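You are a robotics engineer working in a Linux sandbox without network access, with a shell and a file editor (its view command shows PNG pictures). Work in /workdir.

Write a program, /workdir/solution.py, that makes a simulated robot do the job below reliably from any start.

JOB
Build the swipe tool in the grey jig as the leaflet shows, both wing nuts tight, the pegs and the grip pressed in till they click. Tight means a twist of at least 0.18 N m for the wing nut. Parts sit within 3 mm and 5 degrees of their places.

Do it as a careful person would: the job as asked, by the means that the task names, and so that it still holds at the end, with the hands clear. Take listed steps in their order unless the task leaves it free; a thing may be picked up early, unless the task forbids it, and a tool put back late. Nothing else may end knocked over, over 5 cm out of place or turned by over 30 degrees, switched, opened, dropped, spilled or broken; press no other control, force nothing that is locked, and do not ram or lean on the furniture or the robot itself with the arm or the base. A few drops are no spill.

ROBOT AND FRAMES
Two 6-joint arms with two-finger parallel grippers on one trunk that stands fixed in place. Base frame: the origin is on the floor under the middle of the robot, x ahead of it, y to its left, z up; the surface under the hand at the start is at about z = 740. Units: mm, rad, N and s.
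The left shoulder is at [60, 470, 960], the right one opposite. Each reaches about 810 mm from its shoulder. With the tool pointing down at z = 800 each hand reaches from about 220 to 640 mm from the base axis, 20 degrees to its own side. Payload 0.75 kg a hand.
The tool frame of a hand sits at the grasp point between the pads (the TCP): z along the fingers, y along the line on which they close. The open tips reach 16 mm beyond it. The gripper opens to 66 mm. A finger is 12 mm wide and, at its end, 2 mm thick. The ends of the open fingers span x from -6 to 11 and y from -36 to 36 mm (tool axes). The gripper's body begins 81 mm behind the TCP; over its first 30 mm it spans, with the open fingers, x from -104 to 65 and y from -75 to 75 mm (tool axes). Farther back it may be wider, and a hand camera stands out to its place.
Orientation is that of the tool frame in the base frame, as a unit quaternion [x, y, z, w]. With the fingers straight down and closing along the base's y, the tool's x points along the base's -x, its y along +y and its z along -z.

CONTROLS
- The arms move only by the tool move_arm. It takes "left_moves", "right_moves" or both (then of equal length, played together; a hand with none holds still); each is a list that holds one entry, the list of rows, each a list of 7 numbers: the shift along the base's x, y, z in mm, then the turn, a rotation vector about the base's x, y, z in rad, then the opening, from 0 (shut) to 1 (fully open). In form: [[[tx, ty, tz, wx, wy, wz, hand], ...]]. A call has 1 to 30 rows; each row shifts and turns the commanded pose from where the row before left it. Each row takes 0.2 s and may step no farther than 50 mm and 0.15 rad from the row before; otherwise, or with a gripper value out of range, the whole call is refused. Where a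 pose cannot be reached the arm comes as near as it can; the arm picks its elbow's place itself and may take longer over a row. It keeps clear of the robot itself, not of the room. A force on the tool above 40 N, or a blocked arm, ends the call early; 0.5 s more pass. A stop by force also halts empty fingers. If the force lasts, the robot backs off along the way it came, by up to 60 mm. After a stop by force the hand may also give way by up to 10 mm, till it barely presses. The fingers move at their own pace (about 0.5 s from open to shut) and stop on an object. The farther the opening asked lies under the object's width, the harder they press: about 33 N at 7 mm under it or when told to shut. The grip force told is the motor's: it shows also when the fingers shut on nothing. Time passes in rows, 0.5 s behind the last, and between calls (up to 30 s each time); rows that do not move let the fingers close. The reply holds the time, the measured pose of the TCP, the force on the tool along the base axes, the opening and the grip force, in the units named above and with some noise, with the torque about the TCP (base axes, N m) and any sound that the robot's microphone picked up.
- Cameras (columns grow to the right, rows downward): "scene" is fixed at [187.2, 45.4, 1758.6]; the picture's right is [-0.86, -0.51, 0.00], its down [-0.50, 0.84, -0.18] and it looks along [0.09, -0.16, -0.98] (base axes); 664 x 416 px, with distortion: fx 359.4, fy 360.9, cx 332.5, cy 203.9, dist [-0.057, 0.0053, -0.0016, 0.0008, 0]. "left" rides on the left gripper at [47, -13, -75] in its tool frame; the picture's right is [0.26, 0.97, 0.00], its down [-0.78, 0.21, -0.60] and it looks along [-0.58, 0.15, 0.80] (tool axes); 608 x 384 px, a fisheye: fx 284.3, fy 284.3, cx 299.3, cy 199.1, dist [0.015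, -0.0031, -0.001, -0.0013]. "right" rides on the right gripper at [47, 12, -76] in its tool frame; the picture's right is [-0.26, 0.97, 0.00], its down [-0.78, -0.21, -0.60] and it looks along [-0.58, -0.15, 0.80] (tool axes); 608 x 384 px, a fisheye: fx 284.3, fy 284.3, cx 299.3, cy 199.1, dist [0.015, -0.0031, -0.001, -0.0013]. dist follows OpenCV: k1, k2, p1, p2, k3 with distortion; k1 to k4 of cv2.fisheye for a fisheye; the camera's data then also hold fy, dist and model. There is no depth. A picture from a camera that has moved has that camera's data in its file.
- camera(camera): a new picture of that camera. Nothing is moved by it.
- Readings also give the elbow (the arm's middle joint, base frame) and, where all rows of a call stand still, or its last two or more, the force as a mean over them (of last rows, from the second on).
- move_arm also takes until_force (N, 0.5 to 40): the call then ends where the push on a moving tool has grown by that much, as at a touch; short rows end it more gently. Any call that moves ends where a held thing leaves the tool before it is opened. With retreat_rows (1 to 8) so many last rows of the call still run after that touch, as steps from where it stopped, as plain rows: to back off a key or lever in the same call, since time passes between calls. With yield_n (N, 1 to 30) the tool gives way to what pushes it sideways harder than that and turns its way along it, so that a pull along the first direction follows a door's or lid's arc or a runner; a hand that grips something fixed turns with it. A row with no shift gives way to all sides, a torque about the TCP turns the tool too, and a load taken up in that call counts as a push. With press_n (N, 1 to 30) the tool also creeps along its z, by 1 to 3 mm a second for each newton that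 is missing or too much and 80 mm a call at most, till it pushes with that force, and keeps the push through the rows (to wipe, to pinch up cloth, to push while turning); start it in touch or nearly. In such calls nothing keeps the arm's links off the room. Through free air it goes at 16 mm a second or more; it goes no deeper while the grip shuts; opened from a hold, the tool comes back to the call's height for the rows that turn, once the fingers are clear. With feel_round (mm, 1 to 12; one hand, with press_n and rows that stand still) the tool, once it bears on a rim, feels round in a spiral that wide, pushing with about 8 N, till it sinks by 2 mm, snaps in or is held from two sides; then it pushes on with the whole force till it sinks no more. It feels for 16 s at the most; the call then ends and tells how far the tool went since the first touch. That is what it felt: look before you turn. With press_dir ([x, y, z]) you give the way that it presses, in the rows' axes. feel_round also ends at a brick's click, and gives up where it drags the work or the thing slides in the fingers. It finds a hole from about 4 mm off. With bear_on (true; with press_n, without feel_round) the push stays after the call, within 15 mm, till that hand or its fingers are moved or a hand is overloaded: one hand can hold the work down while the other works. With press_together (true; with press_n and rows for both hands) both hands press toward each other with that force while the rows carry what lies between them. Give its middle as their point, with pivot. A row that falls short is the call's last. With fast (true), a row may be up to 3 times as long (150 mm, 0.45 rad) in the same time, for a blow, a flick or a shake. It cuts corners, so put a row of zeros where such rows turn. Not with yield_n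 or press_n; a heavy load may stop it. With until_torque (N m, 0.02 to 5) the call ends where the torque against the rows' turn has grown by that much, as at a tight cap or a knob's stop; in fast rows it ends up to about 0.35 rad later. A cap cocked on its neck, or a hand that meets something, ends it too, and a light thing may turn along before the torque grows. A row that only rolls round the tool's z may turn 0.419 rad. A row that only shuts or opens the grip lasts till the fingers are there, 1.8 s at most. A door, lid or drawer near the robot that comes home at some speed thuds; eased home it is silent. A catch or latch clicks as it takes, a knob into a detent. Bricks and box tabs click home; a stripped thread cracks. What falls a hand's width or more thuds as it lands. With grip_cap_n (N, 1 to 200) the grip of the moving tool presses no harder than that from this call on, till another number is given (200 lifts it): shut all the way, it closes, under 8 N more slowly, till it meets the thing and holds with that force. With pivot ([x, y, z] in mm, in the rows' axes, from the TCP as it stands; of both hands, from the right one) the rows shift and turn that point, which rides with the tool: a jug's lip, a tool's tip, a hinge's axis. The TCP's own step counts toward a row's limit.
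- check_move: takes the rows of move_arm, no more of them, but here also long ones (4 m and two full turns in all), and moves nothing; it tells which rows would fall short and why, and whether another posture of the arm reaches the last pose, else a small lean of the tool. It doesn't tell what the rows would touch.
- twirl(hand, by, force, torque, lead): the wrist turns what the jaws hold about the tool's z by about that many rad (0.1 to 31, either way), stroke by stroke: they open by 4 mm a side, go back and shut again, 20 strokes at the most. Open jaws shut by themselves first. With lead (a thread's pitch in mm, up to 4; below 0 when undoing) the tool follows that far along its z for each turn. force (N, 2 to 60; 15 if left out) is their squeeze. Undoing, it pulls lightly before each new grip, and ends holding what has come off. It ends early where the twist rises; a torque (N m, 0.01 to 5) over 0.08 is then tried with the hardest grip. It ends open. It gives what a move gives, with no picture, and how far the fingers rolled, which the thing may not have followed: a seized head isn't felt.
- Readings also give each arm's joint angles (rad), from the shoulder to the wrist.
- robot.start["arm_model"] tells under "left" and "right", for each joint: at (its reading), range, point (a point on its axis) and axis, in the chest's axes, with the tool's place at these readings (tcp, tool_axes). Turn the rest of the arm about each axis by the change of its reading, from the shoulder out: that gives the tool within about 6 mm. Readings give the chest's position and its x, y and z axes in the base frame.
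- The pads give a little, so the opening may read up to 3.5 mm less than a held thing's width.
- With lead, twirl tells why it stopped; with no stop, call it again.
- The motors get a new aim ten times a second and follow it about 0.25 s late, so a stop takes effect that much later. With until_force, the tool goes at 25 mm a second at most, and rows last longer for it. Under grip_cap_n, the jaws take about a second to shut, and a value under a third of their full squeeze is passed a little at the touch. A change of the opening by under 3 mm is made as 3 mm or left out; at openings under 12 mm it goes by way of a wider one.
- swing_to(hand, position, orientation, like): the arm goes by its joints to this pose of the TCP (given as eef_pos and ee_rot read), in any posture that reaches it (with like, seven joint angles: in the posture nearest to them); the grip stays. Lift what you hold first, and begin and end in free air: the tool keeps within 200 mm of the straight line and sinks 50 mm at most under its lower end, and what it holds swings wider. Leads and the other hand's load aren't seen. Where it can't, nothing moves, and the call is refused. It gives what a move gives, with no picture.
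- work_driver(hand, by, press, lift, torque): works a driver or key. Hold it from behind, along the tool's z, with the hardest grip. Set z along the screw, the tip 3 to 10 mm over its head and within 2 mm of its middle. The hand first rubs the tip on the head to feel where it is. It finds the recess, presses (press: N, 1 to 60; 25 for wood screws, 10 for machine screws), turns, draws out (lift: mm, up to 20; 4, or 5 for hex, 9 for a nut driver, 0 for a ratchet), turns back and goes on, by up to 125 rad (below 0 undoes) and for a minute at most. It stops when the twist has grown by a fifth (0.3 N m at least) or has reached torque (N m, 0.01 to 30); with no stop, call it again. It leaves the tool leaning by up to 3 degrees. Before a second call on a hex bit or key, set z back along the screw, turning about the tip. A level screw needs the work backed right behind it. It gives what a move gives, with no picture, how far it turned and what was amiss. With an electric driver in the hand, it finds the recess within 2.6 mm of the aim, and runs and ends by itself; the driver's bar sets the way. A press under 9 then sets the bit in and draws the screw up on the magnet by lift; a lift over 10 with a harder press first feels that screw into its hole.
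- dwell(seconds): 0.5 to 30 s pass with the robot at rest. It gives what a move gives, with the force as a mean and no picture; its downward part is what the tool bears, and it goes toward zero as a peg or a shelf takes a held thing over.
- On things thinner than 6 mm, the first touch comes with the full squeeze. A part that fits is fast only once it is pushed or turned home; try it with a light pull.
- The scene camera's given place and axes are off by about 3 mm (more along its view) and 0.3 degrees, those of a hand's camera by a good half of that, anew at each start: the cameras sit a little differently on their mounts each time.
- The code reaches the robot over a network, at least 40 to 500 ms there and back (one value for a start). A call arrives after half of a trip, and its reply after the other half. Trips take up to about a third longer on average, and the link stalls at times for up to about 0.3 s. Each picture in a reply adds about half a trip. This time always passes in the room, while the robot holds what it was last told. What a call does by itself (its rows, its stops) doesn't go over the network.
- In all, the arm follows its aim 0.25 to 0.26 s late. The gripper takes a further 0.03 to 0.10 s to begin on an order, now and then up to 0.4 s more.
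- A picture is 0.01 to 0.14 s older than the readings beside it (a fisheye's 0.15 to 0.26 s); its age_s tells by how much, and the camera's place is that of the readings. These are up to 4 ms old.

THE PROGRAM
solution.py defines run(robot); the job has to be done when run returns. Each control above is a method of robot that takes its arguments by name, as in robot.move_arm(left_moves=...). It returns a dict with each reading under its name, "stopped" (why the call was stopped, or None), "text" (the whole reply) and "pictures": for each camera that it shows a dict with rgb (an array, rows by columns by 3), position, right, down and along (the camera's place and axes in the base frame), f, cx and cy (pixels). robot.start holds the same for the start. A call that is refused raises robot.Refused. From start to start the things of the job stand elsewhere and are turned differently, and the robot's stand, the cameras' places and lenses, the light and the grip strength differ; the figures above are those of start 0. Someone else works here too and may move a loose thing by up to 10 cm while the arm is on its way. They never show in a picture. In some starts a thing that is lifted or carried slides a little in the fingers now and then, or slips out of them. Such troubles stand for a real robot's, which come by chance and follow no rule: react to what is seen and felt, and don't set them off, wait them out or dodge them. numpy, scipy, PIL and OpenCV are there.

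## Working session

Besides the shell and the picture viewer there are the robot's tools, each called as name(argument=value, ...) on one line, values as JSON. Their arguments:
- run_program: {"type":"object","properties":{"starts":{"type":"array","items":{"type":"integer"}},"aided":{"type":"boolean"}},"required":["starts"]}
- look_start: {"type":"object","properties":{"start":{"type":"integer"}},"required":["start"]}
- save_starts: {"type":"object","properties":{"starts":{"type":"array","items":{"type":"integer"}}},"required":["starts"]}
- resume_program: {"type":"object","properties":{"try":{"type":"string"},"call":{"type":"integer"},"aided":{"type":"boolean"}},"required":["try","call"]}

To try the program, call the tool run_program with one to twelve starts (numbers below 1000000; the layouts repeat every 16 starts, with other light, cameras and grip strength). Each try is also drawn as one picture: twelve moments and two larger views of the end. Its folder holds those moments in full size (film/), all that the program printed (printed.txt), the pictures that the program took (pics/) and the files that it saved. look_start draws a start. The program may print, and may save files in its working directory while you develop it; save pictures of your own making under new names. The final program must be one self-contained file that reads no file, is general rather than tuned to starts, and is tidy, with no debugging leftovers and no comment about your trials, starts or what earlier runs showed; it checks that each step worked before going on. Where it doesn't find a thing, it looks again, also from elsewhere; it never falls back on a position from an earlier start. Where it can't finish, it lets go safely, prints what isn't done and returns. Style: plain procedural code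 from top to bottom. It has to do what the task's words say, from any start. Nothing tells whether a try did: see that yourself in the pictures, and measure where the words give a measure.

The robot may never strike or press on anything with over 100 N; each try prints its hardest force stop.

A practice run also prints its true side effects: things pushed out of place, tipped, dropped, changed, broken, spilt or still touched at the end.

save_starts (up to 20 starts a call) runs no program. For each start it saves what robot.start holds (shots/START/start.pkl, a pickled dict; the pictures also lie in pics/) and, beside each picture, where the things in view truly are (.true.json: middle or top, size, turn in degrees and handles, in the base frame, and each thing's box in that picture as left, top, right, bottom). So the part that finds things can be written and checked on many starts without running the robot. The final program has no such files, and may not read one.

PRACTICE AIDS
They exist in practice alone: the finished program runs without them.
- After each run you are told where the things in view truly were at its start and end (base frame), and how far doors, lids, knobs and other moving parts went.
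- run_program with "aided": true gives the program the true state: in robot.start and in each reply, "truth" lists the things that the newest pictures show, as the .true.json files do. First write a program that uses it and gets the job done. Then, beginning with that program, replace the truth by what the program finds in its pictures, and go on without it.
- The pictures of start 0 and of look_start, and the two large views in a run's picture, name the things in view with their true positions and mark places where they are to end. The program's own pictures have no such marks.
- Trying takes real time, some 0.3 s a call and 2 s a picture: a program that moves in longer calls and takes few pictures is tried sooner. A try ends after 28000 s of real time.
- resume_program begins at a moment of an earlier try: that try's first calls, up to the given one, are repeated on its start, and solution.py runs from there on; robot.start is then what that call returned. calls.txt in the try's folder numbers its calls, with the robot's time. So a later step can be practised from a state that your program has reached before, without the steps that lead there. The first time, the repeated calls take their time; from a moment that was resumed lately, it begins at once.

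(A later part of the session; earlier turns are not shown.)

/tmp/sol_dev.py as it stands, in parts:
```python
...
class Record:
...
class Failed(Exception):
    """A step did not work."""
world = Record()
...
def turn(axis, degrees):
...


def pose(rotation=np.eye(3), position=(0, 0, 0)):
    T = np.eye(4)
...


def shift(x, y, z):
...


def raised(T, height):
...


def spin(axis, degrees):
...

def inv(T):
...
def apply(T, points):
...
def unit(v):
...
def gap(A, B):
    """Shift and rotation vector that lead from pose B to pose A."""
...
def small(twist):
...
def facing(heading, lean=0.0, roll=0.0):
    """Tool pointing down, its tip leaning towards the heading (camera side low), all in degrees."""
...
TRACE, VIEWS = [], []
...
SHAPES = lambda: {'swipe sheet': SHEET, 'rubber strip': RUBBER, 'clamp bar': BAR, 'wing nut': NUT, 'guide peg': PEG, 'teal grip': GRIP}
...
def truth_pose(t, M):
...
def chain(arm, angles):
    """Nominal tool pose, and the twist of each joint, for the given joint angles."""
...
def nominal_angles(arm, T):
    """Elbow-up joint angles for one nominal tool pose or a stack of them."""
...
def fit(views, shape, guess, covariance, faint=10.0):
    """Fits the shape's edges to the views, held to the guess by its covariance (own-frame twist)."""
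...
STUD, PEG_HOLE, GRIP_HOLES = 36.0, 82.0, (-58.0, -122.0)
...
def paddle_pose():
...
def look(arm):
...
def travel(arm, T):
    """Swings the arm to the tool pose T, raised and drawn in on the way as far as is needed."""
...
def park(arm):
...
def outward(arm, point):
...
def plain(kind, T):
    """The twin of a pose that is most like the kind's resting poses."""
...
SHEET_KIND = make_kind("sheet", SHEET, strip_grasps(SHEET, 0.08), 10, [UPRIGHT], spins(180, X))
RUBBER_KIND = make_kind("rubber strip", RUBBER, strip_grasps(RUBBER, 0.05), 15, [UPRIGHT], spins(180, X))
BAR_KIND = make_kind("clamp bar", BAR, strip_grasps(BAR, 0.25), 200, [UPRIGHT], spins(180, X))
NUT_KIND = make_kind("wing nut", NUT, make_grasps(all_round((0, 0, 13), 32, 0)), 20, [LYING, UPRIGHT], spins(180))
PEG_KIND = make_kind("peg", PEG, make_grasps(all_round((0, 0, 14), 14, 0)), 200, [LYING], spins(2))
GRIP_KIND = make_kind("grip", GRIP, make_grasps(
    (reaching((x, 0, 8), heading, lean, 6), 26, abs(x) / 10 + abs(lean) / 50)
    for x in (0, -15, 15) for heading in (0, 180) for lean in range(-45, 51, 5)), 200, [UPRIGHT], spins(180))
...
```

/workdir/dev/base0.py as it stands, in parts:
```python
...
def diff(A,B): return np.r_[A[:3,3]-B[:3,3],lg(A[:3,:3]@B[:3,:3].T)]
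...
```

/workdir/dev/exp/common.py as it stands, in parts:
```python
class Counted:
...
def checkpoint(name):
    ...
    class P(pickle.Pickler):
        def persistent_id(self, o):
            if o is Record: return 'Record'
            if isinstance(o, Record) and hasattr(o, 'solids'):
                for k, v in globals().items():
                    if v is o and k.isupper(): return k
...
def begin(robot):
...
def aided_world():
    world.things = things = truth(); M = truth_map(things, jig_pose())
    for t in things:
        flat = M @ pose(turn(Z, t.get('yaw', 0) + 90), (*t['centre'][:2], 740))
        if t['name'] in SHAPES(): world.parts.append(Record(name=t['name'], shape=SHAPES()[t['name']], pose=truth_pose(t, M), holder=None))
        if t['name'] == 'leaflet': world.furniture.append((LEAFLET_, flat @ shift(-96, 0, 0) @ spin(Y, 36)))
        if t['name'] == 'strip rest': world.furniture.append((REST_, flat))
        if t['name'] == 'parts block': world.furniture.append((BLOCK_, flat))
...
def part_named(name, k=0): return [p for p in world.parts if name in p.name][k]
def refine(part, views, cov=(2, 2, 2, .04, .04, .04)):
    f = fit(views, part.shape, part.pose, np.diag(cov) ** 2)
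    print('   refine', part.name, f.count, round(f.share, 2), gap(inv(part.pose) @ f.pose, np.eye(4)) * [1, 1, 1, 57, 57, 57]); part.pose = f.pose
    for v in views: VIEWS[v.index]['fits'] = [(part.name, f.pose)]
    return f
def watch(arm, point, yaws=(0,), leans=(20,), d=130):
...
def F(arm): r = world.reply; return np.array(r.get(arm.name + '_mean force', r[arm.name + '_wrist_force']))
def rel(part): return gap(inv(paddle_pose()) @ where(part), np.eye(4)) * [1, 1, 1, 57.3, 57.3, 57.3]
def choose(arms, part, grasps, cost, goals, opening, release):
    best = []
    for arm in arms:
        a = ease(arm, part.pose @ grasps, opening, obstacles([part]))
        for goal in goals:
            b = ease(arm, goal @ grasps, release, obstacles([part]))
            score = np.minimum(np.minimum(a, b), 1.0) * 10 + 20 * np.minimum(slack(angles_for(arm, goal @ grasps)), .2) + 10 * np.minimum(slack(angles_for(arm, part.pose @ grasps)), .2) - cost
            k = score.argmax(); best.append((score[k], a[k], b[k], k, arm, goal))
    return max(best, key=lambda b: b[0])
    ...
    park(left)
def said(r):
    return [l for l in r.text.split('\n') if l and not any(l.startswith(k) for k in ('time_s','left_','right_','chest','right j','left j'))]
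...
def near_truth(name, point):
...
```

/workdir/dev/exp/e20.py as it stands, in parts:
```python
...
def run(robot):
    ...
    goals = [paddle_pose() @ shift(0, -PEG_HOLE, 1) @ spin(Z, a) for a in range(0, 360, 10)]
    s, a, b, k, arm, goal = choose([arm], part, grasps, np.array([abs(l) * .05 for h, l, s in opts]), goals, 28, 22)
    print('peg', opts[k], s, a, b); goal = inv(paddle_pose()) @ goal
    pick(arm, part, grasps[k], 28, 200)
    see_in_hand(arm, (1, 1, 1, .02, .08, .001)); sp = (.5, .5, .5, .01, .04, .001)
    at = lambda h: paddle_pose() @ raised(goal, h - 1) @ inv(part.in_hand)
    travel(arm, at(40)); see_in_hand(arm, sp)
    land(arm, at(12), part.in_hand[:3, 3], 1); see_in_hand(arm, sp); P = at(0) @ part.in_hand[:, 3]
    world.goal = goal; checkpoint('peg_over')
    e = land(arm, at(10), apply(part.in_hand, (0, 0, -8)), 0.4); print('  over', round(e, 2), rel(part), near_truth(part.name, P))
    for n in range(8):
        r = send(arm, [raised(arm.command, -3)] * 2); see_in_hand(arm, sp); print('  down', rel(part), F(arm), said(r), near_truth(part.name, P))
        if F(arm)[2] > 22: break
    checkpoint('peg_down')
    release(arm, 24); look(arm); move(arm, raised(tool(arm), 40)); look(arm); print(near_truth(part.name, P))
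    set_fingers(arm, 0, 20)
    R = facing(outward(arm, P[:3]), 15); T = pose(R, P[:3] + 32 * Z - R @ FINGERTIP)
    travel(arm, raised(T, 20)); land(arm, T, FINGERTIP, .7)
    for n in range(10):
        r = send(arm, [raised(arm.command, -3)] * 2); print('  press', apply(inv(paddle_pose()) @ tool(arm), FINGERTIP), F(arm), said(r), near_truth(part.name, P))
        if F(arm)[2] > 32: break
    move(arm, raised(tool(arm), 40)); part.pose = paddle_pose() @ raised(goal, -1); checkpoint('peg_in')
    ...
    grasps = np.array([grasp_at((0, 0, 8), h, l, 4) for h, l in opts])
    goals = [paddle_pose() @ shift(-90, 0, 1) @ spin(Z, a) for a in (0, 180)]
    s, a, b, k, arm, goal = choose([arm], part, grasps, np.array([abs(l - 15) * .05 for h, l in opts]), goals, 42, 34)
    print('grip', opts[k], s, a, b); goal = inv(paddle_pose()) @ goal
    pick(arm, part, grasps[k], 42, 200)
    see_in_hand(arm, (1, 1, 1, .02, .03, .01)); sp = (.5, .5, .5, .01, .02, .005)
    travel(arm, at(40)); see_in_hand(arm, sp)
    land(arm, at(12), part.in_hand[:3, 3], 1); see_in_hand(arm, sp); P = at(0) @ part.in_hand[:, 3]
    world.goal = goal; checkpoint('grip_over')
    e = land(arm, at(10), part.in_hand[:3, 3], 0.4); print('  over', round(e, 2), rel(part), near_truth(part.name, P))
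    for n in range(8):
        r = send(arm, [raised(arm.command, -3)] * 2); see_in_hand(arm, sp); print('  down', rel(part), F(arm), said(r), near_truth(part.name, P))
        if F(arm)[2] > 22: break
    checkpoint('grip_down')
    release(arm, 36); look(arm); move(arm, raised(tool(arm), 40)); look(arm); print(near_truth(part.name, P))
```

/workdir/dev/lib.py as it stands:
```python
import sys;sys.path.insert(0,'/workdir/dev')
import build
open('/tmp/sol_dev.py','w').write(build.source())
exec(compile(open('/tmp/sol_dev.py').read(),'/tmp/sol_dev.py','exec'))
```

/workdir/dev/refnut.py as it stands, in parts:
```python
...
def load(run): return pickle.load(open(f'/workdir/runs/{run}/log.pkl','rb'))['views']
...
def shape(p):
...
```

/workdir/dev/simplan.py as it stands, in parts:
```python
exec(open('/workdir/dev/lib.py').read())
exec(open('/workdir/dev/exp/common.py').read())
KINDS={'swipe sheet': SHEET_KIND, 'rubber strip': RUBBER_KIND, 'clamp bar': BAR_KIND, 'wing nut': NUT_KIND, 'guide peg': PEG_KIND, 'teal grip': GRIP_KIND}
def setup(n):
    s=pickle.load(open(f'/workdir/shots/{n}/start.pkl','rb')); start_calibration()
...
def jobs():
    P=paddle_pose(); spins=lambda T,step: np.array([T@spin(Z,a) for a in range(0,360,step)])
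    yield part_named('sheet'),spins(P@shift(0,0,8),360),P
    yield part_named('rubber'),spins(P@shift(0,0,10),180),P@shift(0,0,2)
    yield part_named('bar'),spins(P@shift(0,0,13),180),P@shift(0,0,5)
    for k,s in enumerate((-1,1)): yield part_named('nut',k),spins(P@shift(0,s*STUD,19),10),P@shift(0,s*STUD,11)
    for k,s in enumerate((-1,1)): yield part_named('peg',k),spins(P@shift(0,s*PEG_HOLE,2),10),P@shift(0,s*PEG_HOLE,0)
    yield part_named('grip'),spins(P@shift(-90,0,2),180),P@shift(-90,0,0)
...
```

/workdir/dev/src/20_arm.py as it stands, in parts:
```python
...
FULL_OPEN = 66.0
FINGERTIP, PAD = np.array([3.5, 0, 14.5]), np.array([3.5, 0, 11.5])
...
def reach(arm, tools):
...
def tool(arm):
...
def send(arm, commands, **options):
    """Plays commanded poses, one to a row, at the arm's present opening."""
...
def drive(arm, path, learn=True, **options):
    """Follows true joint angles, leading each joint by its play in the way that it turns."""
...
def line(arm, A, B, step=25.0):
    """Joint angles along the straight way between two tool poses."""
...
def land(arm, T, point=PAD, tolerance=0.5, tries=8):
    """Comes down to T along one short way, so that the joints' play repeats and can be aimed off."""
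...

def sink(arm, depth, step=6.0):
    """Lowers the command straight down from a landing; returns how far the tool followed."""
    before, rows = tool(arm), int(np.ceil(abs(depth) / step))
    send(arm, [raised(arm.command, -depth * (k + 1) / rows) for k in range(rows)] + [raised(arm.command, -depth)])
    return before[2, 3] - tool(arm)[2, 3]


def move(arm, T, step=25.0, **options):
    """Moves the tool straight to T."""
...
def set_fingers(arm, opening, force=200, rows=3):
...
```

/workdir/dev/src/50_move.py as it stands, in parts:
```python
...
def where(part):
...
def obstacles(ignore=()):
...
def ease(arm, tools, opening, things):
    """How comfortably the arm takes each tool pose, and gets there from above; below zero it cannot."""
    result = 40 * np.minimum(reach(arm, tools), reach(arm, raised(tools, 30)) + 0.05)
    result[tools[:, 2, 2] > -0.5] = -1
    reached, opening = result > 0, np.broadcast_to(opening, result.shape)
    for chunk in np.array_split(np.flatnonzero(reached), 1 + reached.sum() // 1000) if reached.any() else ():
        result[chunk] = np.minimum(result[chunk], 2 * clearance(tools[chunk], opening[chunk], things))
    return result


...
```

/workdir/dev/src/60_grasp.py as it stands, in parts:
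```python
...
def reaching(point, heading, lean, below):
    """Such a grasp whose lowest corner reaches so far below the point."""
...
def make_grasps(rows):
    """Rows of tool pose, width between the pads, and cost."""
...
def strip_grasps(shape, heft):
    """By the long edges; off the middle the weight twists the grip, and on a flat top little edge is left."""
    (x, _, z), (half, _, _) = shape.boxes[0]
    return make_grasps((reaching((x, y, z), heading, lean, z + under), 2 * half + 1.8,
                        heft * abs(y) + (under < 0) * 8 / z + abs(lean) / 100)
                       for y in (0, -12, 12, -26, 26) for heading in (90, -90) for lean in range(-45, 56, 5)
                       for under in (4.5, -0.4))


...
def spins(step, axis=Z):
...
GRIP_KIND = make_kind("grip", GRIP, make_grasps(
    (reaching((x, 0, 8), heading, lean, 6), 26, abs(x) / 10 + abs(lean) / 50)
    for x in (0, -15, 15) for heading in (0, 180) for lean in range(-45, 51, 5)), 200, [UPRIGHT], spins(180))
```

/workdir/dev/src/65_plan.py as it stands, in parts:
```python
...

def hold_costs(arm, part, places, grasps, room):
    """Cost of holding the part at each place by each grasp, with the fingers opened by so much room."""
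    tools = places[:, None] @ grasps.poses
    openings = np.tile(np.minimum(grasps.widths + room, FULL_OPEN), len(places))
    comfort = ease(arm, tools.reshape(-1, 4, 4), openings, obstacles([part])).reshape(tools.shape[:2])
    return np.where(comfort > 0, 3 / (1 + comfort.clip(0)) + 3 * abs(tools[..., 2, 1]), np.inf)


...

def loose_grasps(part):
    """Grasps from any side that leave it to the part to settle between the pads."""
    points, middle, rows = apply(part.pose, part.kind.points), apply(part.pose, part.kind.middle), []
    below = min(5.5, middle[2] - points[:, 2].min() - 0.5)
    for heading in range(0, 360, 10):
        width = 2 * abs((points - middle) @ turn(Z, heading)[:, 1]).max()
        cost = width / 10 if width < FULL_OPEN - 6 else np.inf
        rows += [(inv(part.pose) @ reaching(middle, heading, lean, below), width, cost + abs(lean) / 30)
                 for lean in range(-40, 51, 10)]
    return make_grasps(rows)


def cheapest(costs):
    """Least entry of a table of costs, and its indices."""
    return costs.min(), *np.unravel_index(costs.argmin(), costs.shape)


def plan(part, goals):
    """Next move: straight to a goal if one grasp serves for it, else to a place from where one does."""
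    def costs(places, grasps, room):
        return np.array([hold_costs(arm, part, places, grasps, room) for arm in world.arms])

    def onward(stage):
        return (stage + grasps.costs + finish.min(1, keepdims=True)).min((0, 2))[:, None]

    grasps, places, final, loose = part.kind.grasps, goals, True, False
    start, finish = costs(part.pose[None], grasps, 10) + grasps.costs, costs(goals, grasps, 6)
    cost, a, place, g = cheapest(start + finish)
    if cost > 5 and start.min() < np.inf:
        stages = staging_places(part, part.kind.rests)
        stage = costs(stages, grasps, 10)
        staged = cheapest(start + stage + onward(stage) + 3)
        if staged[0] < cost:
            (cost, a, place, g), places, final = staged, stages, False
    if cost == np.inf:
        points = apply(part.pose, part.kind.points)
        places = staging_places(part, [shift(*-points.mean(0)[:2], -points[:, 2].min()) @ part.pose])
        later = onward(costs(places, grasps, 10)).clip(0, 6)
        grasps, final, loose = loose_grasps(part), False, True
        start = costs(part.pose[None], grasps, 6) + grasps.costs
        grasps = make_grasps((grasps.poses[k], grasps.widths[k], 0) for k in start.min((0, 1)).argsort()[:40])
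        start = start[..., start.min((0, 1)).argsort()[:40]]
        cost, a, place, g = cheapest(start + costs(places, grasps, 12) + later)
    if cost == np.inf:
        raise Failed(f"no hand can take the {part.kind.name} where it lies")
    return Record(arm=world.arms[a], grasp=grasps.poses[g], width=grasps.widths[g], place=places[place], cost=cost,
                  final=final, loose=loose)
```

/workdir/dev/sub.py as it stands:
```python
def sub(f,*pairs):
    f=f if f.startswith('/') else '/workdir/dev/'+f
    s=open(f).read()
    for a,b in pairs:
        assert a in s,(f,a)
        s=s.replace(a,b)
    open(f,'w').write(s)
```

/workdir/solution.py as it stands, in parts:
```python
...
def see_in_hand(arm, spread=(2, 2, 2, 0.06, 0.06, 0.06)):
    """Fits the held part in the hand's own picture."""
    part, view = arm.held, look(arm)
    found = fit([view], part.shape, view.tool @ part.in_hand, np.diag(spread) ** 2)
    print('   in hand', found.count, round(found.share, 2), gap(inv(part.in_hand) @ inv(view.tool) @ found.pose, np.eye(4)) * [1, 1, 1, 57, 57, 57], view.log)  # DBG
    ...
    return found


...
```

```bash
cd /workdir/dev; python3 - <<'E'
from sub import sub
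sub('src/60_grasp.py',
('''    (reaching((x, 0, 8), heading, lean, 6), 26, abs(x) / 10 + abs(lean) / 50)
    for x in (0, -15, 15) for heading in (0, 180) for lean in range(-45, 51, 5)), 200,''','''    (reaching((x, 0, 8), heading, lean, below), 26, abs(x) / 10 + abs(lean) / 50 + (6 - below) / 3)
    for x in (0, -15, 15, -30, 30) for heading in (0, 180) for lean in range(-40, 51, 10) for below in (6, 2)), 200,'''),
('(0, -12, 12, -26, 26)','(0, -12, 12, -26, 26, -38, 38)'))
s=open('src/65_plan.py').read()
a=s.index('def loose_grasps'); b=s.index('def cheapest')
s=s[:a]+'''def loose_grasps(part):
    """The likeliest grasps from any side that leave it to the part to settle between the pads."""
    points, middle, rows = apply(part.pose, part.kind.points), apply(part.pose, part.kind.middle), []
    deepest = min(5.5, middle[2] - points[:, 2].min() - 0.5)
    for heading in range(0, 360, 10):
        along, across = turn(Z, heading).T[:2]
        width, length = 2 * abs((points - middle) @ across).max(), np.ptp(points @ along)
        rows += [(inv(part.pose) @ reaching(middle + side * length * along, heading, lean, deepest - short), width,
                  width / 10 + abs(lean) / 30 + 5 * abs(side) + short / 2)
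                 for lean in range(-40, 51, 10) for side in (0, -0.22, 0.22) for short in (0, 3.5) if width < 58]
    if not rows:
        raise Failed(f"the {part.kind.name} is too wide as it lies")
    grasps = make_grasps(rows)
    costs = [hold_costs(arm, part, part.pose[None], grasps, 6, 4)[0] + grasps.costs for arm in world.arms]
    return make_grasps(rows[k] for k in np.min(costs, 0).argsort()[:40])


'''+s[b:]
s=s.replace('''        grasps = make_grasps((grasps.poses[k], grasps.widths[k], 0) for k in start.min((0, 1)).argsort()[:40])
        start = start[..., start.min((0, 1)).argsort()[:40]]
''','').replace('costs(part.pose[None], grasps, 6) + grasps.costs','costs(part.pose[None], grasps, 6, 4) + grasps.costs')
s=s.replace('''    def costs(places, grasps, room):
        return np.array([hold_costs(arm, part, places, grasps, room) for arm in world.arms])''','''    def costs(*question):
        return np.array([hold_costs(arm, part, *question) for arm in world.arms])''')
s=s.replace('def hold_costs(arm, part, places, grasps, room):','def hold_costs(arm, part, places, grasps, room, graze=0.0):')
s=s.replace('''obstacles([part])).reshape(tools.shape[:2])
    return np.where(comfort > 0, 3 / (1 + comfort.clip(0)) + 3 * abs(tools[..., 2, 1]), np.inf)''','''obstacles([part])).reshape(tools.shape[:2])
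    cost = 3 / (1 + comfort.clip(0)) - 2 * comfort.clip(None, 0) + 3 * abs(tools[..., 2, 1])
    return np.where(comfort > -graze, cost, np.inf)''')
s=s.replace("costs(goals, grasps, 6)\n","costs(goals, grasps, 6)\n    finish += 40 * np.linalg.norm(goals[:, 2, :2], axis=1, keepdims=True)\n")
open('src/65_plan.py','w').write(s)
sub('src/50_move.py',('''    result[tools[:, 2, 2] > -0.5] = -1
''','''    result[(result < 0) | (tools[:, 2, 2] > -0.5)] = -np.inf
'''))
sub('simplan.py',("spins(P@shift(0,0,8),360)","np.array([P@shift(0,0,8)@spin(Y,-a) for a in (0,3,6)])"))
E
(python3 simplan.py "(2,8)" > /tmp/p1.txt 2>&1 &) ; python3 simplan.py "(10,14,7,9)" > /tmp/p2.txt 2>&1; sleep 20; cat /tmp/p1.txt /tmp/p2.txt
```

```text
layout 2
   sheet    [479 206] l c15.6 40>40 off26 @[-90, 0, 1] | r c6.8 40>40 off-38 (8s)
   rubber s [475 146] l c8.2 35>35 off26 @[-90, 0, 2] | r c2.7 45>45 off-26 (8s)
   clamp ba [471  93] l c11.5 35>35 off2 @[-100, 62, -5] | r c4.8 50>50 off4 (7s)
   peg      [ 688 -291] r~ c7.4 20>20 @[-100, 62, -1] | l c0.6 40>50 (4s)
   grip     [ 618 -223] FAIL (6s)
layout 8
   sheet    [331 191] l c4.2 50>50 off26 (1s)
   wing nut [ 552 -272] r~ c3.9 10>10 @[-71, -59, -1] | r c0.4 30>60 (8s)
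   peg      [ 526 -394] r c4.0 0>0 @[-70, -62, -1] | r c0.4 35>55 (5s)
   grip     [554 -11] l~ c11.9 30>30 off2 @[-98, 60, 2] | r c3.1 34>0 off0 (11s)
layout 10
   wing nut [ 424 -119] r~ c4.4 10>10 @[-100, -59, 0] | l c0.3 19>60 (5s)
   peg      [605 -61] r~ c6.9 30>30 @[-70, -62, -1] | l c0.4 35>55 (4s)
layout 14
   sheet    [444 156] l c4.6 40>40 off0 @[-90, 0, 1] | r c0.5 0>0 off0 (12s)
   wing nut [ 556 -306] r~ c3.3 0>0 @[-70, -59, -1] | r c0.4 30>60 (8s)
   peg      [550 -79] r~ c6.7 20>20 @[-100, 62, -1] | r c0.5 60>30 (8s)
layout 7
   wing nut [ 342 -308] r~ c3.9 0>0 @[-68, -61, 3] | r c0.3 3>60 (8s)
   peg      [572 -89] r c4.2 20>20 @[-70, -62, -1] | l c0.4 35>55 (5s)
   grip     [ 668 -279] r~ c6.8 30>30 off0 @[-70, -62, 2] | r c0.4 0>0 off0 (8s)
layout 9
   wing nut [ 475 -157] r c4.8 2>30 @[-70, -62, -1] | r c0.4 30>60 (2s)
   grip     [ 647 -258] r~ c6.3 30>30 off-0 @[-70, -62, 2] | r c0.4 0>0 off0 (5s)
```

```bash
cd /workdir/dev; python3 - <<'E'
from sub import sub
sub('src/65_plan.py',('+ 3 * abs(tools[..., 2, 1])\n','+ 3 * abs(tools[..., 2, 1])\n    cost += 4 * (1 + tools[..., 2, 2]) ** 2\n'))
sub('src/20_arm.py',('''def sink(arm, depth, step=6.0):
    """Lowers the command straight down from a landing; returns how far the tool followed."""
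    before, rows = tool(arm), int(np.ceil(abs(depth) / step))
    send(arm, [raised(arm.command, -depth * (k + 1) / rows) for k in range(rows)] + [raised(arm.command, -depth)])
    return before[2, 3] - tool(arm)[2, 3]
''','''def sink(arm, depth, step=6.0, up=Z):
    """Lowers the command straight down from a landing."""
    rows = int(abs(depth) / step) + 1
    return send(arm, [shift(*-up * depth * min(k / rows, 1)) @ arm.command for k in range(1, rows + 2)])
'''))
E
cat > src/70_carry.py <<'E'
# ---------------------------------------------------------------- picking up and putting down

HOVER = 16.0


def doubt(T, across, up, tilt, yaw):
    """Own-frame covariance of a pose from its spreads in the base frame (mm, degrees)."""
    back = np.kron(np.eye(2), T[:3, :3].T)
    return back @ np.diag(np.r_[across, across, up, np.radians([tilt, tilt, yaw])] ** 2) @ back.T


def way_out(T):
    """Upwards within the plane of the pads."""
    return unit(Z - T[2, 1] * T[:3, 1])


def back_out(arm, height=35):
    T = tool(arm)
    drive(arm, line(arm, T, shift(*way_out(T) * height) @ T, 12), learn=False)


def see_in_hand(arm, spread=1.0):
    """Fits the held part in the hand's own picture."""
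    part, view = arm.held, look(arm)
    guess = view.tool @ part.in_hand
    back = np.kron(np.eye(2), part.in_hand[:3, :3].T)
    found = fit([view], part.shape, guess, back @ np.diag(spread * np.array([1, 0.6, 1, 0.02, 0.06, 0.02])) ** 2 @ back.T)
    print('   in hand', found.count, round(found.share, 2), gap(inv(view.tool) @ found.pose, part.in_hand) * [1, 1, 1, 57, 57, 57], view.log)  # DBG
    part.in_hand = inv(view.tool) @ found.pose
    VIEWS[-1]['fits'] = [(part.name, found.pose)]  # DBG
    return found


def pick(part, move):
    arm, up = move.arm, way_out(part.pose @ move.grasp)
    set_fingers(arm, min(move.width + (7 if move.loose else 11), FULL_OPEN))
    travel(arm, shift(*up * (HOVER + 14)) @ part.pose @ move.grasp)
    land(arm, shift(*up * HOVER) @ part.pose @ move.grasp, tolerance=2, tries=2)
    found = fit([look(arm)], part.shape, part.pose, doubt(part.pose, 0.8, 0.5, 1, 1.5))
    print('   hover', found.count, round(found.share, 2), gap(found.pose, part.pose) * [1, 1, 1, 57, 57, 57])  # DBG
    VIEWS[-1]['fits'] = [(part.name, found.pose)]  # DBG
    part.pose = found.pose
    T = part.pose @ move.grasp
    land(arm, shift(*up * HOVER) @ T, tolerance=0.8, tries=4)
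    sink(arm, (tool(arm) - T)[:3, 3] @ up, 8, up)
    print('   at grasp', gap(tool(arm), T) * [1, 1, 1, 57, 57, 57])  # DBG
    width = set_fingers(arm, 0, part.kind.force, rows=7)
    print('   width', width, 'of', move.width)  # DBG
    part.in_hand, part.holder, arm.held = inv(tool(arm)) @ part.pose, arm, part
    part.in_hand[1, 3] = inv(move.grasp)[1, 3]
    back_out(arm)


def let_go(arm, room=10):
    part = arm.held
    part.pose, part.holder, arm.held = plain(part.kind, where(part)), None, None
    set_fingers(arm, min(arm.width + room, FULL_OPEN))


def put_down(arm, place):
    part = arm.held
    T = place @ inv(part.in_hand)
    travel(arm, raised(T, 30))
    land(arm, raised(T, 10), tolerance=1.5, tries=3)
    sink(arm, (where(part) - place)[2, 3])
    print('   put', gap(where(part), place) * [1, 1, 1, 57, 57, 57])  # DBG
    let_go(arm)
    back_out(arm)
E
python3 - <<'E'
s=open('/workdir/dev/exp/common.py').read()
a=s.index('def choose('); b=s.index('def said(')
s=s[:a]+'''KINDS={'swipe sheet': SHEET_KIND, 'rubber strip': RUBBER_KIND, 'clamp bar': BAR_KIND, 'wing nut': NUT_KIND, 'guide peg': PEG_KIND, 'teal grip': GRIP_KIND}
'''+s[b:]
s=s.replace("if isinstance(o, Record) and hasattr(o, 'solids'):","if isinstance(o, Record) and (hasattr(o, 'solids') or hasattr(o, 'twins')):")
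s=s.replace("shape=SHAPES()[t['name']], pose=truth_pose(t, M)","shape=SHAPES()[t['name']], kind=KINDS[t['name']], pose=plain(KINDS[t['name']], truth_pose(t, M))")
s=s.replace("def refine(part, views, cov=(2, 2, 2, .04, .04, .04)):\n    f = fit(views, part.shape, part.pose, np.diag(cov) ** 2)","def refine(part, views, cov=(1.5, 1.5, 2, 4)):\n    rng = np.random.default_rng(0); C = doubt(part.pose, *cov)\n    f = max((fit(views, part.shape, part.pose @ small(rng.multivariate_normal(np.zeros(6), C)), C, 5) for k in range(12)), key=lambda f: f.count)")
s=s.replace("part.pose = f.pose\n","part.pose = plain(part.kind, f.pose)\n")
open('/workdir/dev/exp/common.py','w').write(s)
E
cat > exp/e21.py <<'E'
def bring(part, goals):
    for k in range(4):
        arm = min(world.arms, key=lambda a: np.linalg.norm(a.shoulder - part.pose[:3, 3]))
        other = world.arms[arm is world.arms[0]]
        if tool(other)[1, 3] * other.side < 400: park(other)
        set_fingers(arm, 66)
        refine(part, watch(arm, apply(part.pose, part.kind.middle), (0, -70, 70), (15, 25, 25), 115))
        m = plan(part, goals); print(' plan', m.arm.name, m.cost, m.final, m.loose)
        if m.arm is not arm: park(arm)
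        pick(part, m)
        if m.final: return m
        put_down(m.arm, m.place)
def hover(m, part):
    arm = m.arm; goal = inv(paddle_pose()) @ m.place
    at = lambda h: paddle_pose() @ raised(goal, h - goal[2, 3]) @ inv(part.in_hand)
    see_in_hand(arm, 1.5)
    travel(arm, at(35)); see_in_hand(arm, .5)
    land(arm, at(11), part.in_hand[:3, 3], 1); see_in_hand(arm, .5)
    return arm, at
def press(arm, P, name, top):
    set_fingers(arm, 0, 20)
    for lean in (0, 10, 20, 30, 40):
        R = facing(outward(arm, P), lean); T = pose(R, P + (top + 5) * Z - R @ (FINGERTIP - (5 * (lean > 0), 0, 0) * np.array(-1)))
        if reach(arm, T) > .1: break
    travel(arm, raised(T, 20)); land(arm, T, FINGERTIP, .7); look(arm)
    for n in range(12):
        r = send(arm, [raised(arm.command, -3)] * 2); print('  press', lean, apply(inv(paddle_pose()) @ tool(arm), FINGERTIP), F(arm), said(r), near_truth(name, P))
        if F(arm)[2] > 32 or r.stopped: break
    look(arm); back_out(arm)
@guarded
def run(robot):
    left, right = begin(robot)
    for p in world.parts: p.kind = KINDS[p.name]; p.pose = plain(p.kind, p.pose)
    part_named('nut', 0).pose = paddle_pose() @ shift(0, -STUD, 18) @ spin(Z, 140)
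    world.tag = 'peg'; part = part_named('peg', 0); P = apply(paddle_pose(), (0, -PEG_HOLE, 0))
    m = bring(part, paddle_pose() @ shift(0, -PEG_HOLE, 2) @ spins(10)); arm, at = hover(m, part)
    checkpoint('peg_over')
    e = land(arm, at(10), apply(part.in_hand, (0, 0, -8)), 0.4); print('  over', round(e, 2), rel(part), near_truth(part.name, P))
    for n in range(6):
        r = sink(arm, 2.5); see_in_hand(arm, .5); print('  down', rel(part), F(arm), said(r), near_truth(part.name, P))
        if F(arm)[2] > 22: break
    checkpoint('peg_down')
    let_go(arm); look(arm); back_out(arm); look(arm); print(near_truth(part.name, P))
    press(arm, P, part.name, 30); part.pose = paddle_pose() @ shift(0, -PEG_HOLE, 0); checkpoint('peg_in')
    world.tag = 'grip'; part = part_named('grip'); P = apply(paddle_pose(), (-90, 0, 0))
    m = bring(part, paddle_pose() @ shift(-90, 0, 2) @ spins(180)); arm, at = hover(m, part)
    checkpoint('grip_over')
    e = land(arm, at(10), part.in_hand[:3, 3], 0.4); print('  over', round(e, 2), rel(part), near_truth(part.name, P))
    for n in range(6):
        r = sink(arm, 2.5); see_in_hand(arm, .5); print('  down', rel(part), F(arm), said(r), near_truth(part.name, P))
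        if F(arm)[2] > 22: break
    checkpoint('grip_down')
    let_go(arm); look(arm); back_out(arm); look(arm); print(near_truth(part.name, P))
    press(arm, P, part.name, 21)
E
python3 build.py e21 016_start0 released
```

```text
resume 016_start0 call 189
1291 lines
```

resume_program(try="016_start0", call=189, aided=true)

```text
start 0: the program ran to its end; ended at 610 s after 184 calls; force stops 0; side effects: none; picture: runs/023_start0/film.png
truly, at the start (base frame, mm): swipe sheet middle [378.0, 221.0, 761.0], turned 2.0 degrees; rubber strip middle [380.0, 161.0, 761.0], turned 2.0 degrees; clamp bar middle [383.0, 108.0, 763.0], turned 2.0 degrees; wing nut middle [328.0, -292.0, 761.0], turned -179.0 degrees; wing nut middle [277.0, -307.0, 747.0], turned -32.0 degrees; guide peg middle [307.0, -197.0, 751.0], turned -95.0 degrees; guide peg middle [429.0, -197.0, 751.0], turned -105.0 degrees; teal grip middle [343.0, -410.0, 751.0], turned 0.0 degrees; parts block middle [390.0, -290.0, 750.0], turned -90.0 degrees; swipe paddle middle [378.0, -75.0, 768.0], turned -90.0 degrees; strip rest middle [380.0, 171.0, 750.0], turned -88.0 degrees; leaflet middle [719.0, -195.0, 873.0], turned -90.0 degrees
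truly, at the end (base frame, mm): swipe sheet middle [461.0, -75.0, 762.0], turned -90.0 degrees; rubber strip middle [445.0, -74.0, 764.0], turned -90.0 degrees; clamp bar middle [445.0, -75.0, 769.0], turned -90.0 degrees; wing nut middle [445.0, -111.0, 787.0], turned 50.0 degrees; guide peg middle [447.0, -155.0, 773.0], turned -86.0 degrees; guide peg middle [429.0, -197.0, 751.0], turned -105.0 degrees; teal grip middle [355.0, -75.0, 764.0], turned 90.0 degrees; swipe paddle middle [378.0, -75.0, 768.0], turned -90.0 degrees; parts block middle [390.0, -290.0, 750.0], turned -90.0 degrees; strip rest middle [380.0, 171.0, 750.0], turned -88.0 degrees; leaflet middle [719.0, -195.0, 873.0], turned -90.0 degrees
 0.1 ] [(41, 0.91, 2.4)]
   in hand 81 0.84 [-0.15 -0.18  0.35 -0.04 -0.76 -0.28] [(36, 0.95, 1.5)]
   in hand 85 0.89 [ 0.06  0.01 -0.02  0.02  0.26  0.26] [(29, 0.83, 2.4), (34, 0.97, 0.8)]
== checkpoint grip_over call 315 t=558.2
  over 0.51 [-90.45  -0.25  10.25  -0.03   0.32  -0.15] ([353.0, -76.0, 776.0], 1, [765.0, 787.0])
   in hand 82 0.85 [-0.06 -0.11  0.21  0.04 -0.46 -0.15] [(32, 0.97, 0.3)]
  down [-92.42  -1.24   6.99   0.13   0.82   0.04] [0.8 0.9 4.1] [] ([353.0, -77.0, 773.0], 1, [762.0, 785.0])
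   in hand 82 0.85 [ 0.01  0.04 -0.18  0.    0.3   0.13] [(30, 1.0, 5.7)]
  down [-92.08  -0.7    4.91   0.28   0.42  -0.12] [ 1.1 -0.2  5.2] [] ([353.0, -76.0, 771.0], 1, [760.0, 783.0])
   in hand 81 0.84 [ 0.01  0.02  0.06 -0.02 -0.12 -0.08] [(31, 1.0, 0.5)]
  down [-91.33  -0.41   3.71   0.4    0.33  -0.21] [0.1 0.9 7. ] [] ([354.0, -76.0, 770.0], 1, [759.0, 781.0])
   in hand 72 0.75 [-0.03 -0.04  0.13  0.09 -0.23 -0.1 ] [(36, 1.0, 1.8)]
  down [-91.37  -0.29   0.73   0.43   0.47   0.03] [1.9 2.2 4.6] [] ([354.0, -76.0, 767.0], 1, [756.0, 778.0])
   in hand 80 0.83 [ 0.01 -0.03  0.05  0.01 -0.01 -0.03] [(36, 1.0, 0.2)]
  down [-91.15  -0.3   -0.55   0.47   0.46   0.06] [2.5 2.5 8.3] [] ([354.0, -76.0, 766.0], 1, [755.0, 777.0])
   in hand 82 0.85 [ 0.01  0.03 -0.03 -0.04  0.07  0.07] [(36, 1.0, 0.5)]
  down [-91.02  -0.29  -0.61   0.45   0.38  -0.01] [ 1.2 -0.1 10.8] [] ([354.0, -76.0, 766.0], 1, [755.0, 777.0])
== checkpoint grip_down call 341 t=579.6
([354.0, -76.0, 766.0], 0, [755.0, 776.0])
  press 0 [-89.09   0.55  23.28] [0.  0.7 5.1] [] ([354.0, -76.0, 766.0], 0, [755.0, 776.0])
  press 0 [-89.31   0.89  20.87] [ 1.2 -0.2  3.2] [] ([354.0, -76.0, 766.0], 0, [755.0, 776.0])
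  press 0 [-89.24   0.69  18.06] [2.2 1.8 4.5] [] ([354.0, -76.0, 766.0], 0, [755.0, 776.0])
  press 0 [-89.23   1.02  16.96] [-0.4  0.9  8.5] [] ([354.0, -75.0, 765.0], 0, [755.0, 776.0])
  press 0 [-89.06   1.37  16.84] [-0.2 -1.8 12.4] [] ([355.0, -75.0, 765.0], 0, [755.0, 776.0])
  press 0 [-88.58   2.02  16.71] [-2.8 -5.3 17.6] [] ([355.0, -75.0, 765.0], 0, [754.0, 776.0])
  press 0 [-88.08   2.25  15.61] [-3.8 -5.6 20.2] ['heard: snap'] ([355.0, -74.0, 764.0], 0, [754.0, 775.0])
  press 0 [-88.1    2.3   15.58] [-5.6 -8.9 24.5] [] ([355.0, -74.0, 764.0], 0, [754.0, 775.0])
  press 0 [-88.     2.4   15.58] [-6.2 -9.4 26.8] [] ([355.0, -74.0, 764.0], 0, [754.0, 775.0])
  press 0 [-87.91   2.4   15.48] [-5.4 -8.5 34.2] [] ([355.0, -74.0, 764.0], 0, [754.0, 775.0])
```

```bash
cd /workdir/dev; head -52 ../runs/023_start0/printed.txt | cut -c1-200; python3 show.py 023
```

```text
   refine guide peg 193 0.79 [ 0.92  0.87 -0.31 -7.73 -0.71 -4.35]
 plan right 4.721023135265176 False False
   hover 49 0.51 [ 0.1  -0.46  0.11  0.08 -0.02  0.29]
   at grasp [-1.57  0.04 -0.28 -0.02  0.09 -0.21]
   width 12.2 of 14
   put [-0.57  0.93  0.18  0.14  0.19  0.34]
   refine guide peg 210 0.79 [ 1.24  1.78 -0.56  0.03 -0.48 -0.21]
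 plan right 1.206652971721778 True False
   hover 51 0.69 [-0.04 -0.43 -0.12 -0.1  -0.02 -0.4 ]
   at grasp [-0.62 -0.17  0.91 -0.14  0.05 -0.21]
   width 12.5 of 14
   in hand 38 0.84 [ 0.54 -0.62  0.16 -0.02  0.05  0.05] [(56, 0.98, 6.2), (42, 0.89, 6.0)]
   in hand 28 0.62 [ 0.11 -0.05  0.03  0.02 -0.08 -0.01] [(172, 0.97, 0.8), (32, 0.84, 1.6)]
   in hand 29 0.64 [-0.06  0.05 -0.05  0.01  0.38  0.  ] [(78, 1.0, 0.8)]
== checkpoint peg_over call 236 t=467.8
  over 0.41 [ -0.61 -81.24   9.86   0.11   0.14  99.83] ([443.0, -156.0, 780.0], 1, [764.0, 796.0])
   in hand 33 0.73 [ 0.04  0.02  0.   -0.05 -0.03  0.06] [(55, 1.0, 0.2)]
  down [ -1.82 -80.59   8.66   0.11  -0.01  99.82] [-6.1 -3.9  4. ] [] ([444.0, -155.0, 778.0], 1, [762.0, 794.0])
   in hand 19 0.54 [-0.04 -0.06 -0.07 -0.05 -0.04  0.06] [(39, 0.97, 0.8)]
  down [ -1.56 -80.54   6.82   0.27   0.03  99.75] [-8.2 -4.7  3.8] [] ([444.0, -155.0, 776.0], 1, [760.0, 792.0])
   in hand 23 0.74 [ 0.02 -0.04 -0.1  -0.01  0.06  0.02] [(37, 1.0, 3.1)]
  down [ -0.22 -80.53   6.24   0.2   -0.2   99.65] [-6.3 -3.3  6. ] [] ([445.0, -156.0, 776.0], 3, [759.0, 792.0])
   in hand 17 0.59 [ 0.02 -0.01 -0.04  0.02  0.13 -0.02] [(36, 0.97, 1.0)]
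  down [  0.12 -80.41   5.35   0.24  -0.08  99.47] [-11.3  -6.2  10.9] [] ([445.0, -156.0, 775.0], 3, [759.0, 791.0])
   in hand 21 0.72 [-0.   -0.02 -0.04  0.04  0.07 -0.03] [(32, 0.89, 4.2)]
  down [  0.36 -80.45   4.52   0.24  -0.16  99.42] [-9.7 -6.3 12.1] [] ([445.0, -156.0, 774.0], 3, [758.0, 790.0])
   in hand 16 0.59 [-0.01  0.04  0.01  0.02  0.22 -0.02] [(32, 0.84, 1.7)]
  down [  0.37 -80.64   3.6    0.21  -0.03  99.27] [-10.8  -7.5  14.5] [] ([446.0, -156.0, 773.0], 3, [757.0, 789.0])
== checkpoint peg_down call 258 t=482.4
([446.0, -156.0, 773.0], 3, [757.0, 789.0])
  press 0 [  0.05 -81.27  32.51] [2.3 0.5 5.2] [] ([446.0, -156.0, 773.0], 3, [757.0, 789.0])
  press 0 [ -0.18 -81.37  29.71] [2.4 1.5 5.2] [] ([446.0, -156.0, 773.0], 3, [757.0, 789.0])
  press 0 [  0.74 -80.35  29.47] [ 4.   4.1 10.1] [] ([446.0, -155.0, 773.0], 5, [756.0, 789.0])
  press 0 [  1.25 -79.67  29.34] [ 0.9  0.6 12.2] [] ([446.0, -155.0, 773.0], 8, [756.0, 789.0])
  press 0 [  2.05 -79.29  29.22] [ 2.  -0.1 14.6] [] ([447.0, -155.0, 772.0], 9, [755.0, 789.0])
  press 0 [  3.29 -78.34  28.79] [-0.6 -0.8 18.8] [] ([447.0, -154.0, 772.0], 12, [755.0, 790.0])
  press 0 [  4.1  -77.76  28.96] [ 0.9  0.7 20.9] [] ([448.0, -154.0, 772.0], 14, [755.0, 790.0])
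  press 0 [  5.06 -76.86  28.96] [ 0.1  0.3 23.1] [] ([448.0, -154.0, 772.0], 16, [754.0, 790.0])
  press 0 [  6.04 -75.92  28.8 ] [-5.  -4.  24.6] [] ([448.0, -153.0, 772.0], 19, [754.0, 790.0])
  press 0 [  6.44 -75.62  28.7 ] [-9.5 -8.5 26.7] [] ([449.0, -153.0, 772.0], 20, [754.0, 790.0])
  press 0 [  7.68 -74.37  28.37] [-8.2 -6.1 29. ] [] ([449.0, -153.0, 772.0], 24, [753.0, 790.0])
  press 0 [  9.21 -73.12  28.14] [-9.7 -7.7 30.2] [] ([450.0, -152.0, 772.0], 27, [753.0, 790.0])
== checkpoint peg_in call 295 t=517.4
   refine teal grip 161 0.84 [-0.91 -2.24 -2.12 -2.61 -0.51 -0.11]
 plan right 0.7258334253162646 True False
   hover 94 0.98 [-0.33  0.47  0.24 -0.44  0.66 -0.12]
   at grasp [-0.39 -0.1  -0.23  0.17 -0.01 -0.26]
   width 25.0 of 26
   in hand 80 0.83 [ 0.33 -0.48 -0.21 -0.38 -0.05  0.1 ] [(41, 0.91, 2.4)]
   in hand 81 0.84 [-0.15 -0.18  0.35 -0.04 -0.76 -0.28] [(36, 0.95, 1.5)]
   in hand 85 0.89 [ 0.06  0.01 -0.02  0.02  0.26  0.26] [(29, 0.83, 2.4), (34, 0.97, 0.8)]
== checkpoint grip_over call 315 t=558.2
0:r/peg 1:r/peg 2:r/peg 3:r/peg 4:r/peg 5:r/peg 6:r/peg 7:r/peg 8:r/peg 9:r/peg 10:r/peg 11:r/peg 12:r/peg 13:r/peg 14:r/peg 15:r/peg 16:r/peg 17:r/peg 18:r/peg 19:r/peg 20:r/peg 21:r/grip 22:r/grip 23:r/grip 24:r/grip 25:r/grip 26:r/grip 27:r/grip 28:r/grip 29:r/grip 30:r/grip 31:r/grip 32:r/grip 33:r/grip 34:r/grip 35:r/grip 36:r/grip
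```

```bash
cd /workdir/dev; cat > /tmp/a.py <<'E'
exec(open('/workdir/dev/lib.py').read())
L=pickle.load(open('/workdir/runs/023_start0/log.pkl','rb')); world.state=L['state']; arm=Record(**L['arms'][1])
rows=[]
for k,t in enumerate(L['trace']):
    if t['arm']!='right': continue
    r=t['reply']; T,tw=chain(arm,t['reading']); p=T[:3,3]
    J=np.vstack([tw[:3]+np.cross(tw[3:].T,p).T,tw[3:]]); W=np.r_[r['right_wrist_force'],np.array(r['right_torque'])*1e3]
    tau=J.T@W/1e3; lag=nominal_angles(arm,t['command'])-t['reading']
    rows.append(np.r_[k,tau,lag*1e3,W[:3]])
R=np.array(rows); dR=np.diff(R,axis=0)
big=R[:,15]>9
for r in R[big][:40]: print(int(r[0]),r[1:7],r[7:13].round(1),r[13:])
for j in range(6):
    m=big[1:]&big[:-1]; x=dR[m,7+j]/1e3; y=dR[m,1+j]; print(j,-(x@y)/(x@x), np.polyfit(R[:,7+j]/1e3,R[:,1+j],1))
E
python3 /tmp/a.py; rm /tmp/m.png; python3 show.py 023 10,11,13,16,17,18,19,20 3 220 "(0,-82,14)"
```

```text
42 [ 0.97 -3.1   1.94 -0.56  2.39  0.01] [  1.3  -4.   -0.3   7.4  -4.4 -17.2] [-11.3  -6.2  10.9]
43 [ 0.54 -3.85  1.2  -0.33  2.37 -0.  ] [  3.6  -2.    0.3   6.7  -8.9 -17. ] [-9.7 -6.3 12.1]
44 [ 0.3  -4.77  1.13 -0.29  2.56  0.04] [  3.3   2.2  -2.5   4.6  -7.1 -20.2] [-10.8  -7.5  14.5]
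54 [ 0.44 -5.53 -4.26  0.1  -0.77 -0.09] [-0.7 -6.8 11.1  9.6 -3.3 -6.5] [ 4.   4.1 10.1]
55 [ 0.05 -5.86 -3.2   0.02  0.15 -0.08] [-0.8 -1.4 11.9  9.  -5.1 -6.6] [ 0.9  0.6 12.2]
56 [-0.58 -7.11 -3.97 -0.2   0.06 -0.06] [ 0.   3.8 13.   8.3 -7.1 -3.2] [ 2.  -0.1 14.6]
57 [-0.01 -8.85 -4.23 -0.03  0.52 -0.09] [-0.   9.  13.   8.9 -4.  -3.7] [-0.6 -0.8 18.8]
58 [  0.13 -10.21  -5.51   0.01   0.11  -0.12] [ 0.4 14.5 14.7  8.3 -6.8 -3.3] [ 0.9  0.7 20.9]
59 [  0.19 -11.17  -5.78   0.07   0.28  -0.07] [-0.5 19.7 16.2 10.7 -7.7 -5.8] [ 0.1  0.3 23.1]
60 [  0.15 -11.21  -4.17  -0.02   1.29  -0.11] [ 0.2 25.3 16.6  8.4 -6.7 -4.1] [-5.  -4.  24.6]
61 [ -0.19 -11.14  -2.37  -0.2    2.7   -0.1 ] [  0.2  29.1  20.3   8.9 -14.4  -4.9] [-9.5 -8.5 26.7]
62 [  0.35 -12.65  -3.82   0.     2.22  -0.11] [ -0.3  34.2  20.9   9.6 -11.7  -5.9] [-8.2 -6.1 29. ]
63 [  0.26 -13.    -3.46  -0.08   2.57  -0.17] [-0.5 38.7 22.8 10.3 -9.8 -6.7] [-9.7 -7.7 30.2]
91 [-0.48 -4.87 -2.42 -0.14  0.35  0.01] [  5.2  -3.7  12.3   0.4 -14.3   4.7] [ 1.2 -0.1 10.8]
102 [-0.41 -5.42 -2.18 -0.1   0.74 -0.01] [ 2.2 -0.2  6.2  5.8 -8.4 -4. ] [-0.2 -1.8 12.4]
103 [-0.39 -7.28 -1.97 -0.16  1.6  -0.04] [  2.6   4.4   8.7   4.9 -12.9  -3.5] [-2.8 -5.3 17.6]
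104 [-0.1  -8.48 -2.37 -0.02  1.71 -0.02] [  2.8   7.7   9.9   6.  -15.5  -3.3] [-3.8 -5.6 20.2]
105 [-0.35 -9.75 -1.91 -0.13  2.67 -0.02] [  3.2  14.8   7.7   5.  -17.9  -2.7] [-5.6 -8.9 24.5]
106 [ -0.22 -10.73  -2.2   -0.14   2.86  -0.06] [  3.2  20.1   9.3   5.4 -24.7  -3.4] [-6.2 -9.4 26.8]
107 [ -0.23 -14.36  -4.29  -0.04   2.84  -0.08] [  3.4  25.5  10.3   5.8 -31.1  -3.9] [-5.4 -8.5 34.2]
0 208.5217487927662 [-3.47  0.05]
1 230.11790688952067 [-75.08  -2.59]
2 -19.567542560390635 [-204.24    0.55]
3 -32.96324348221398 [-0.42 -0.09]
4 69.5230464208191 [-29.14   0.43]
5 5.462216522689228 [ 0.01 -0.03]
```

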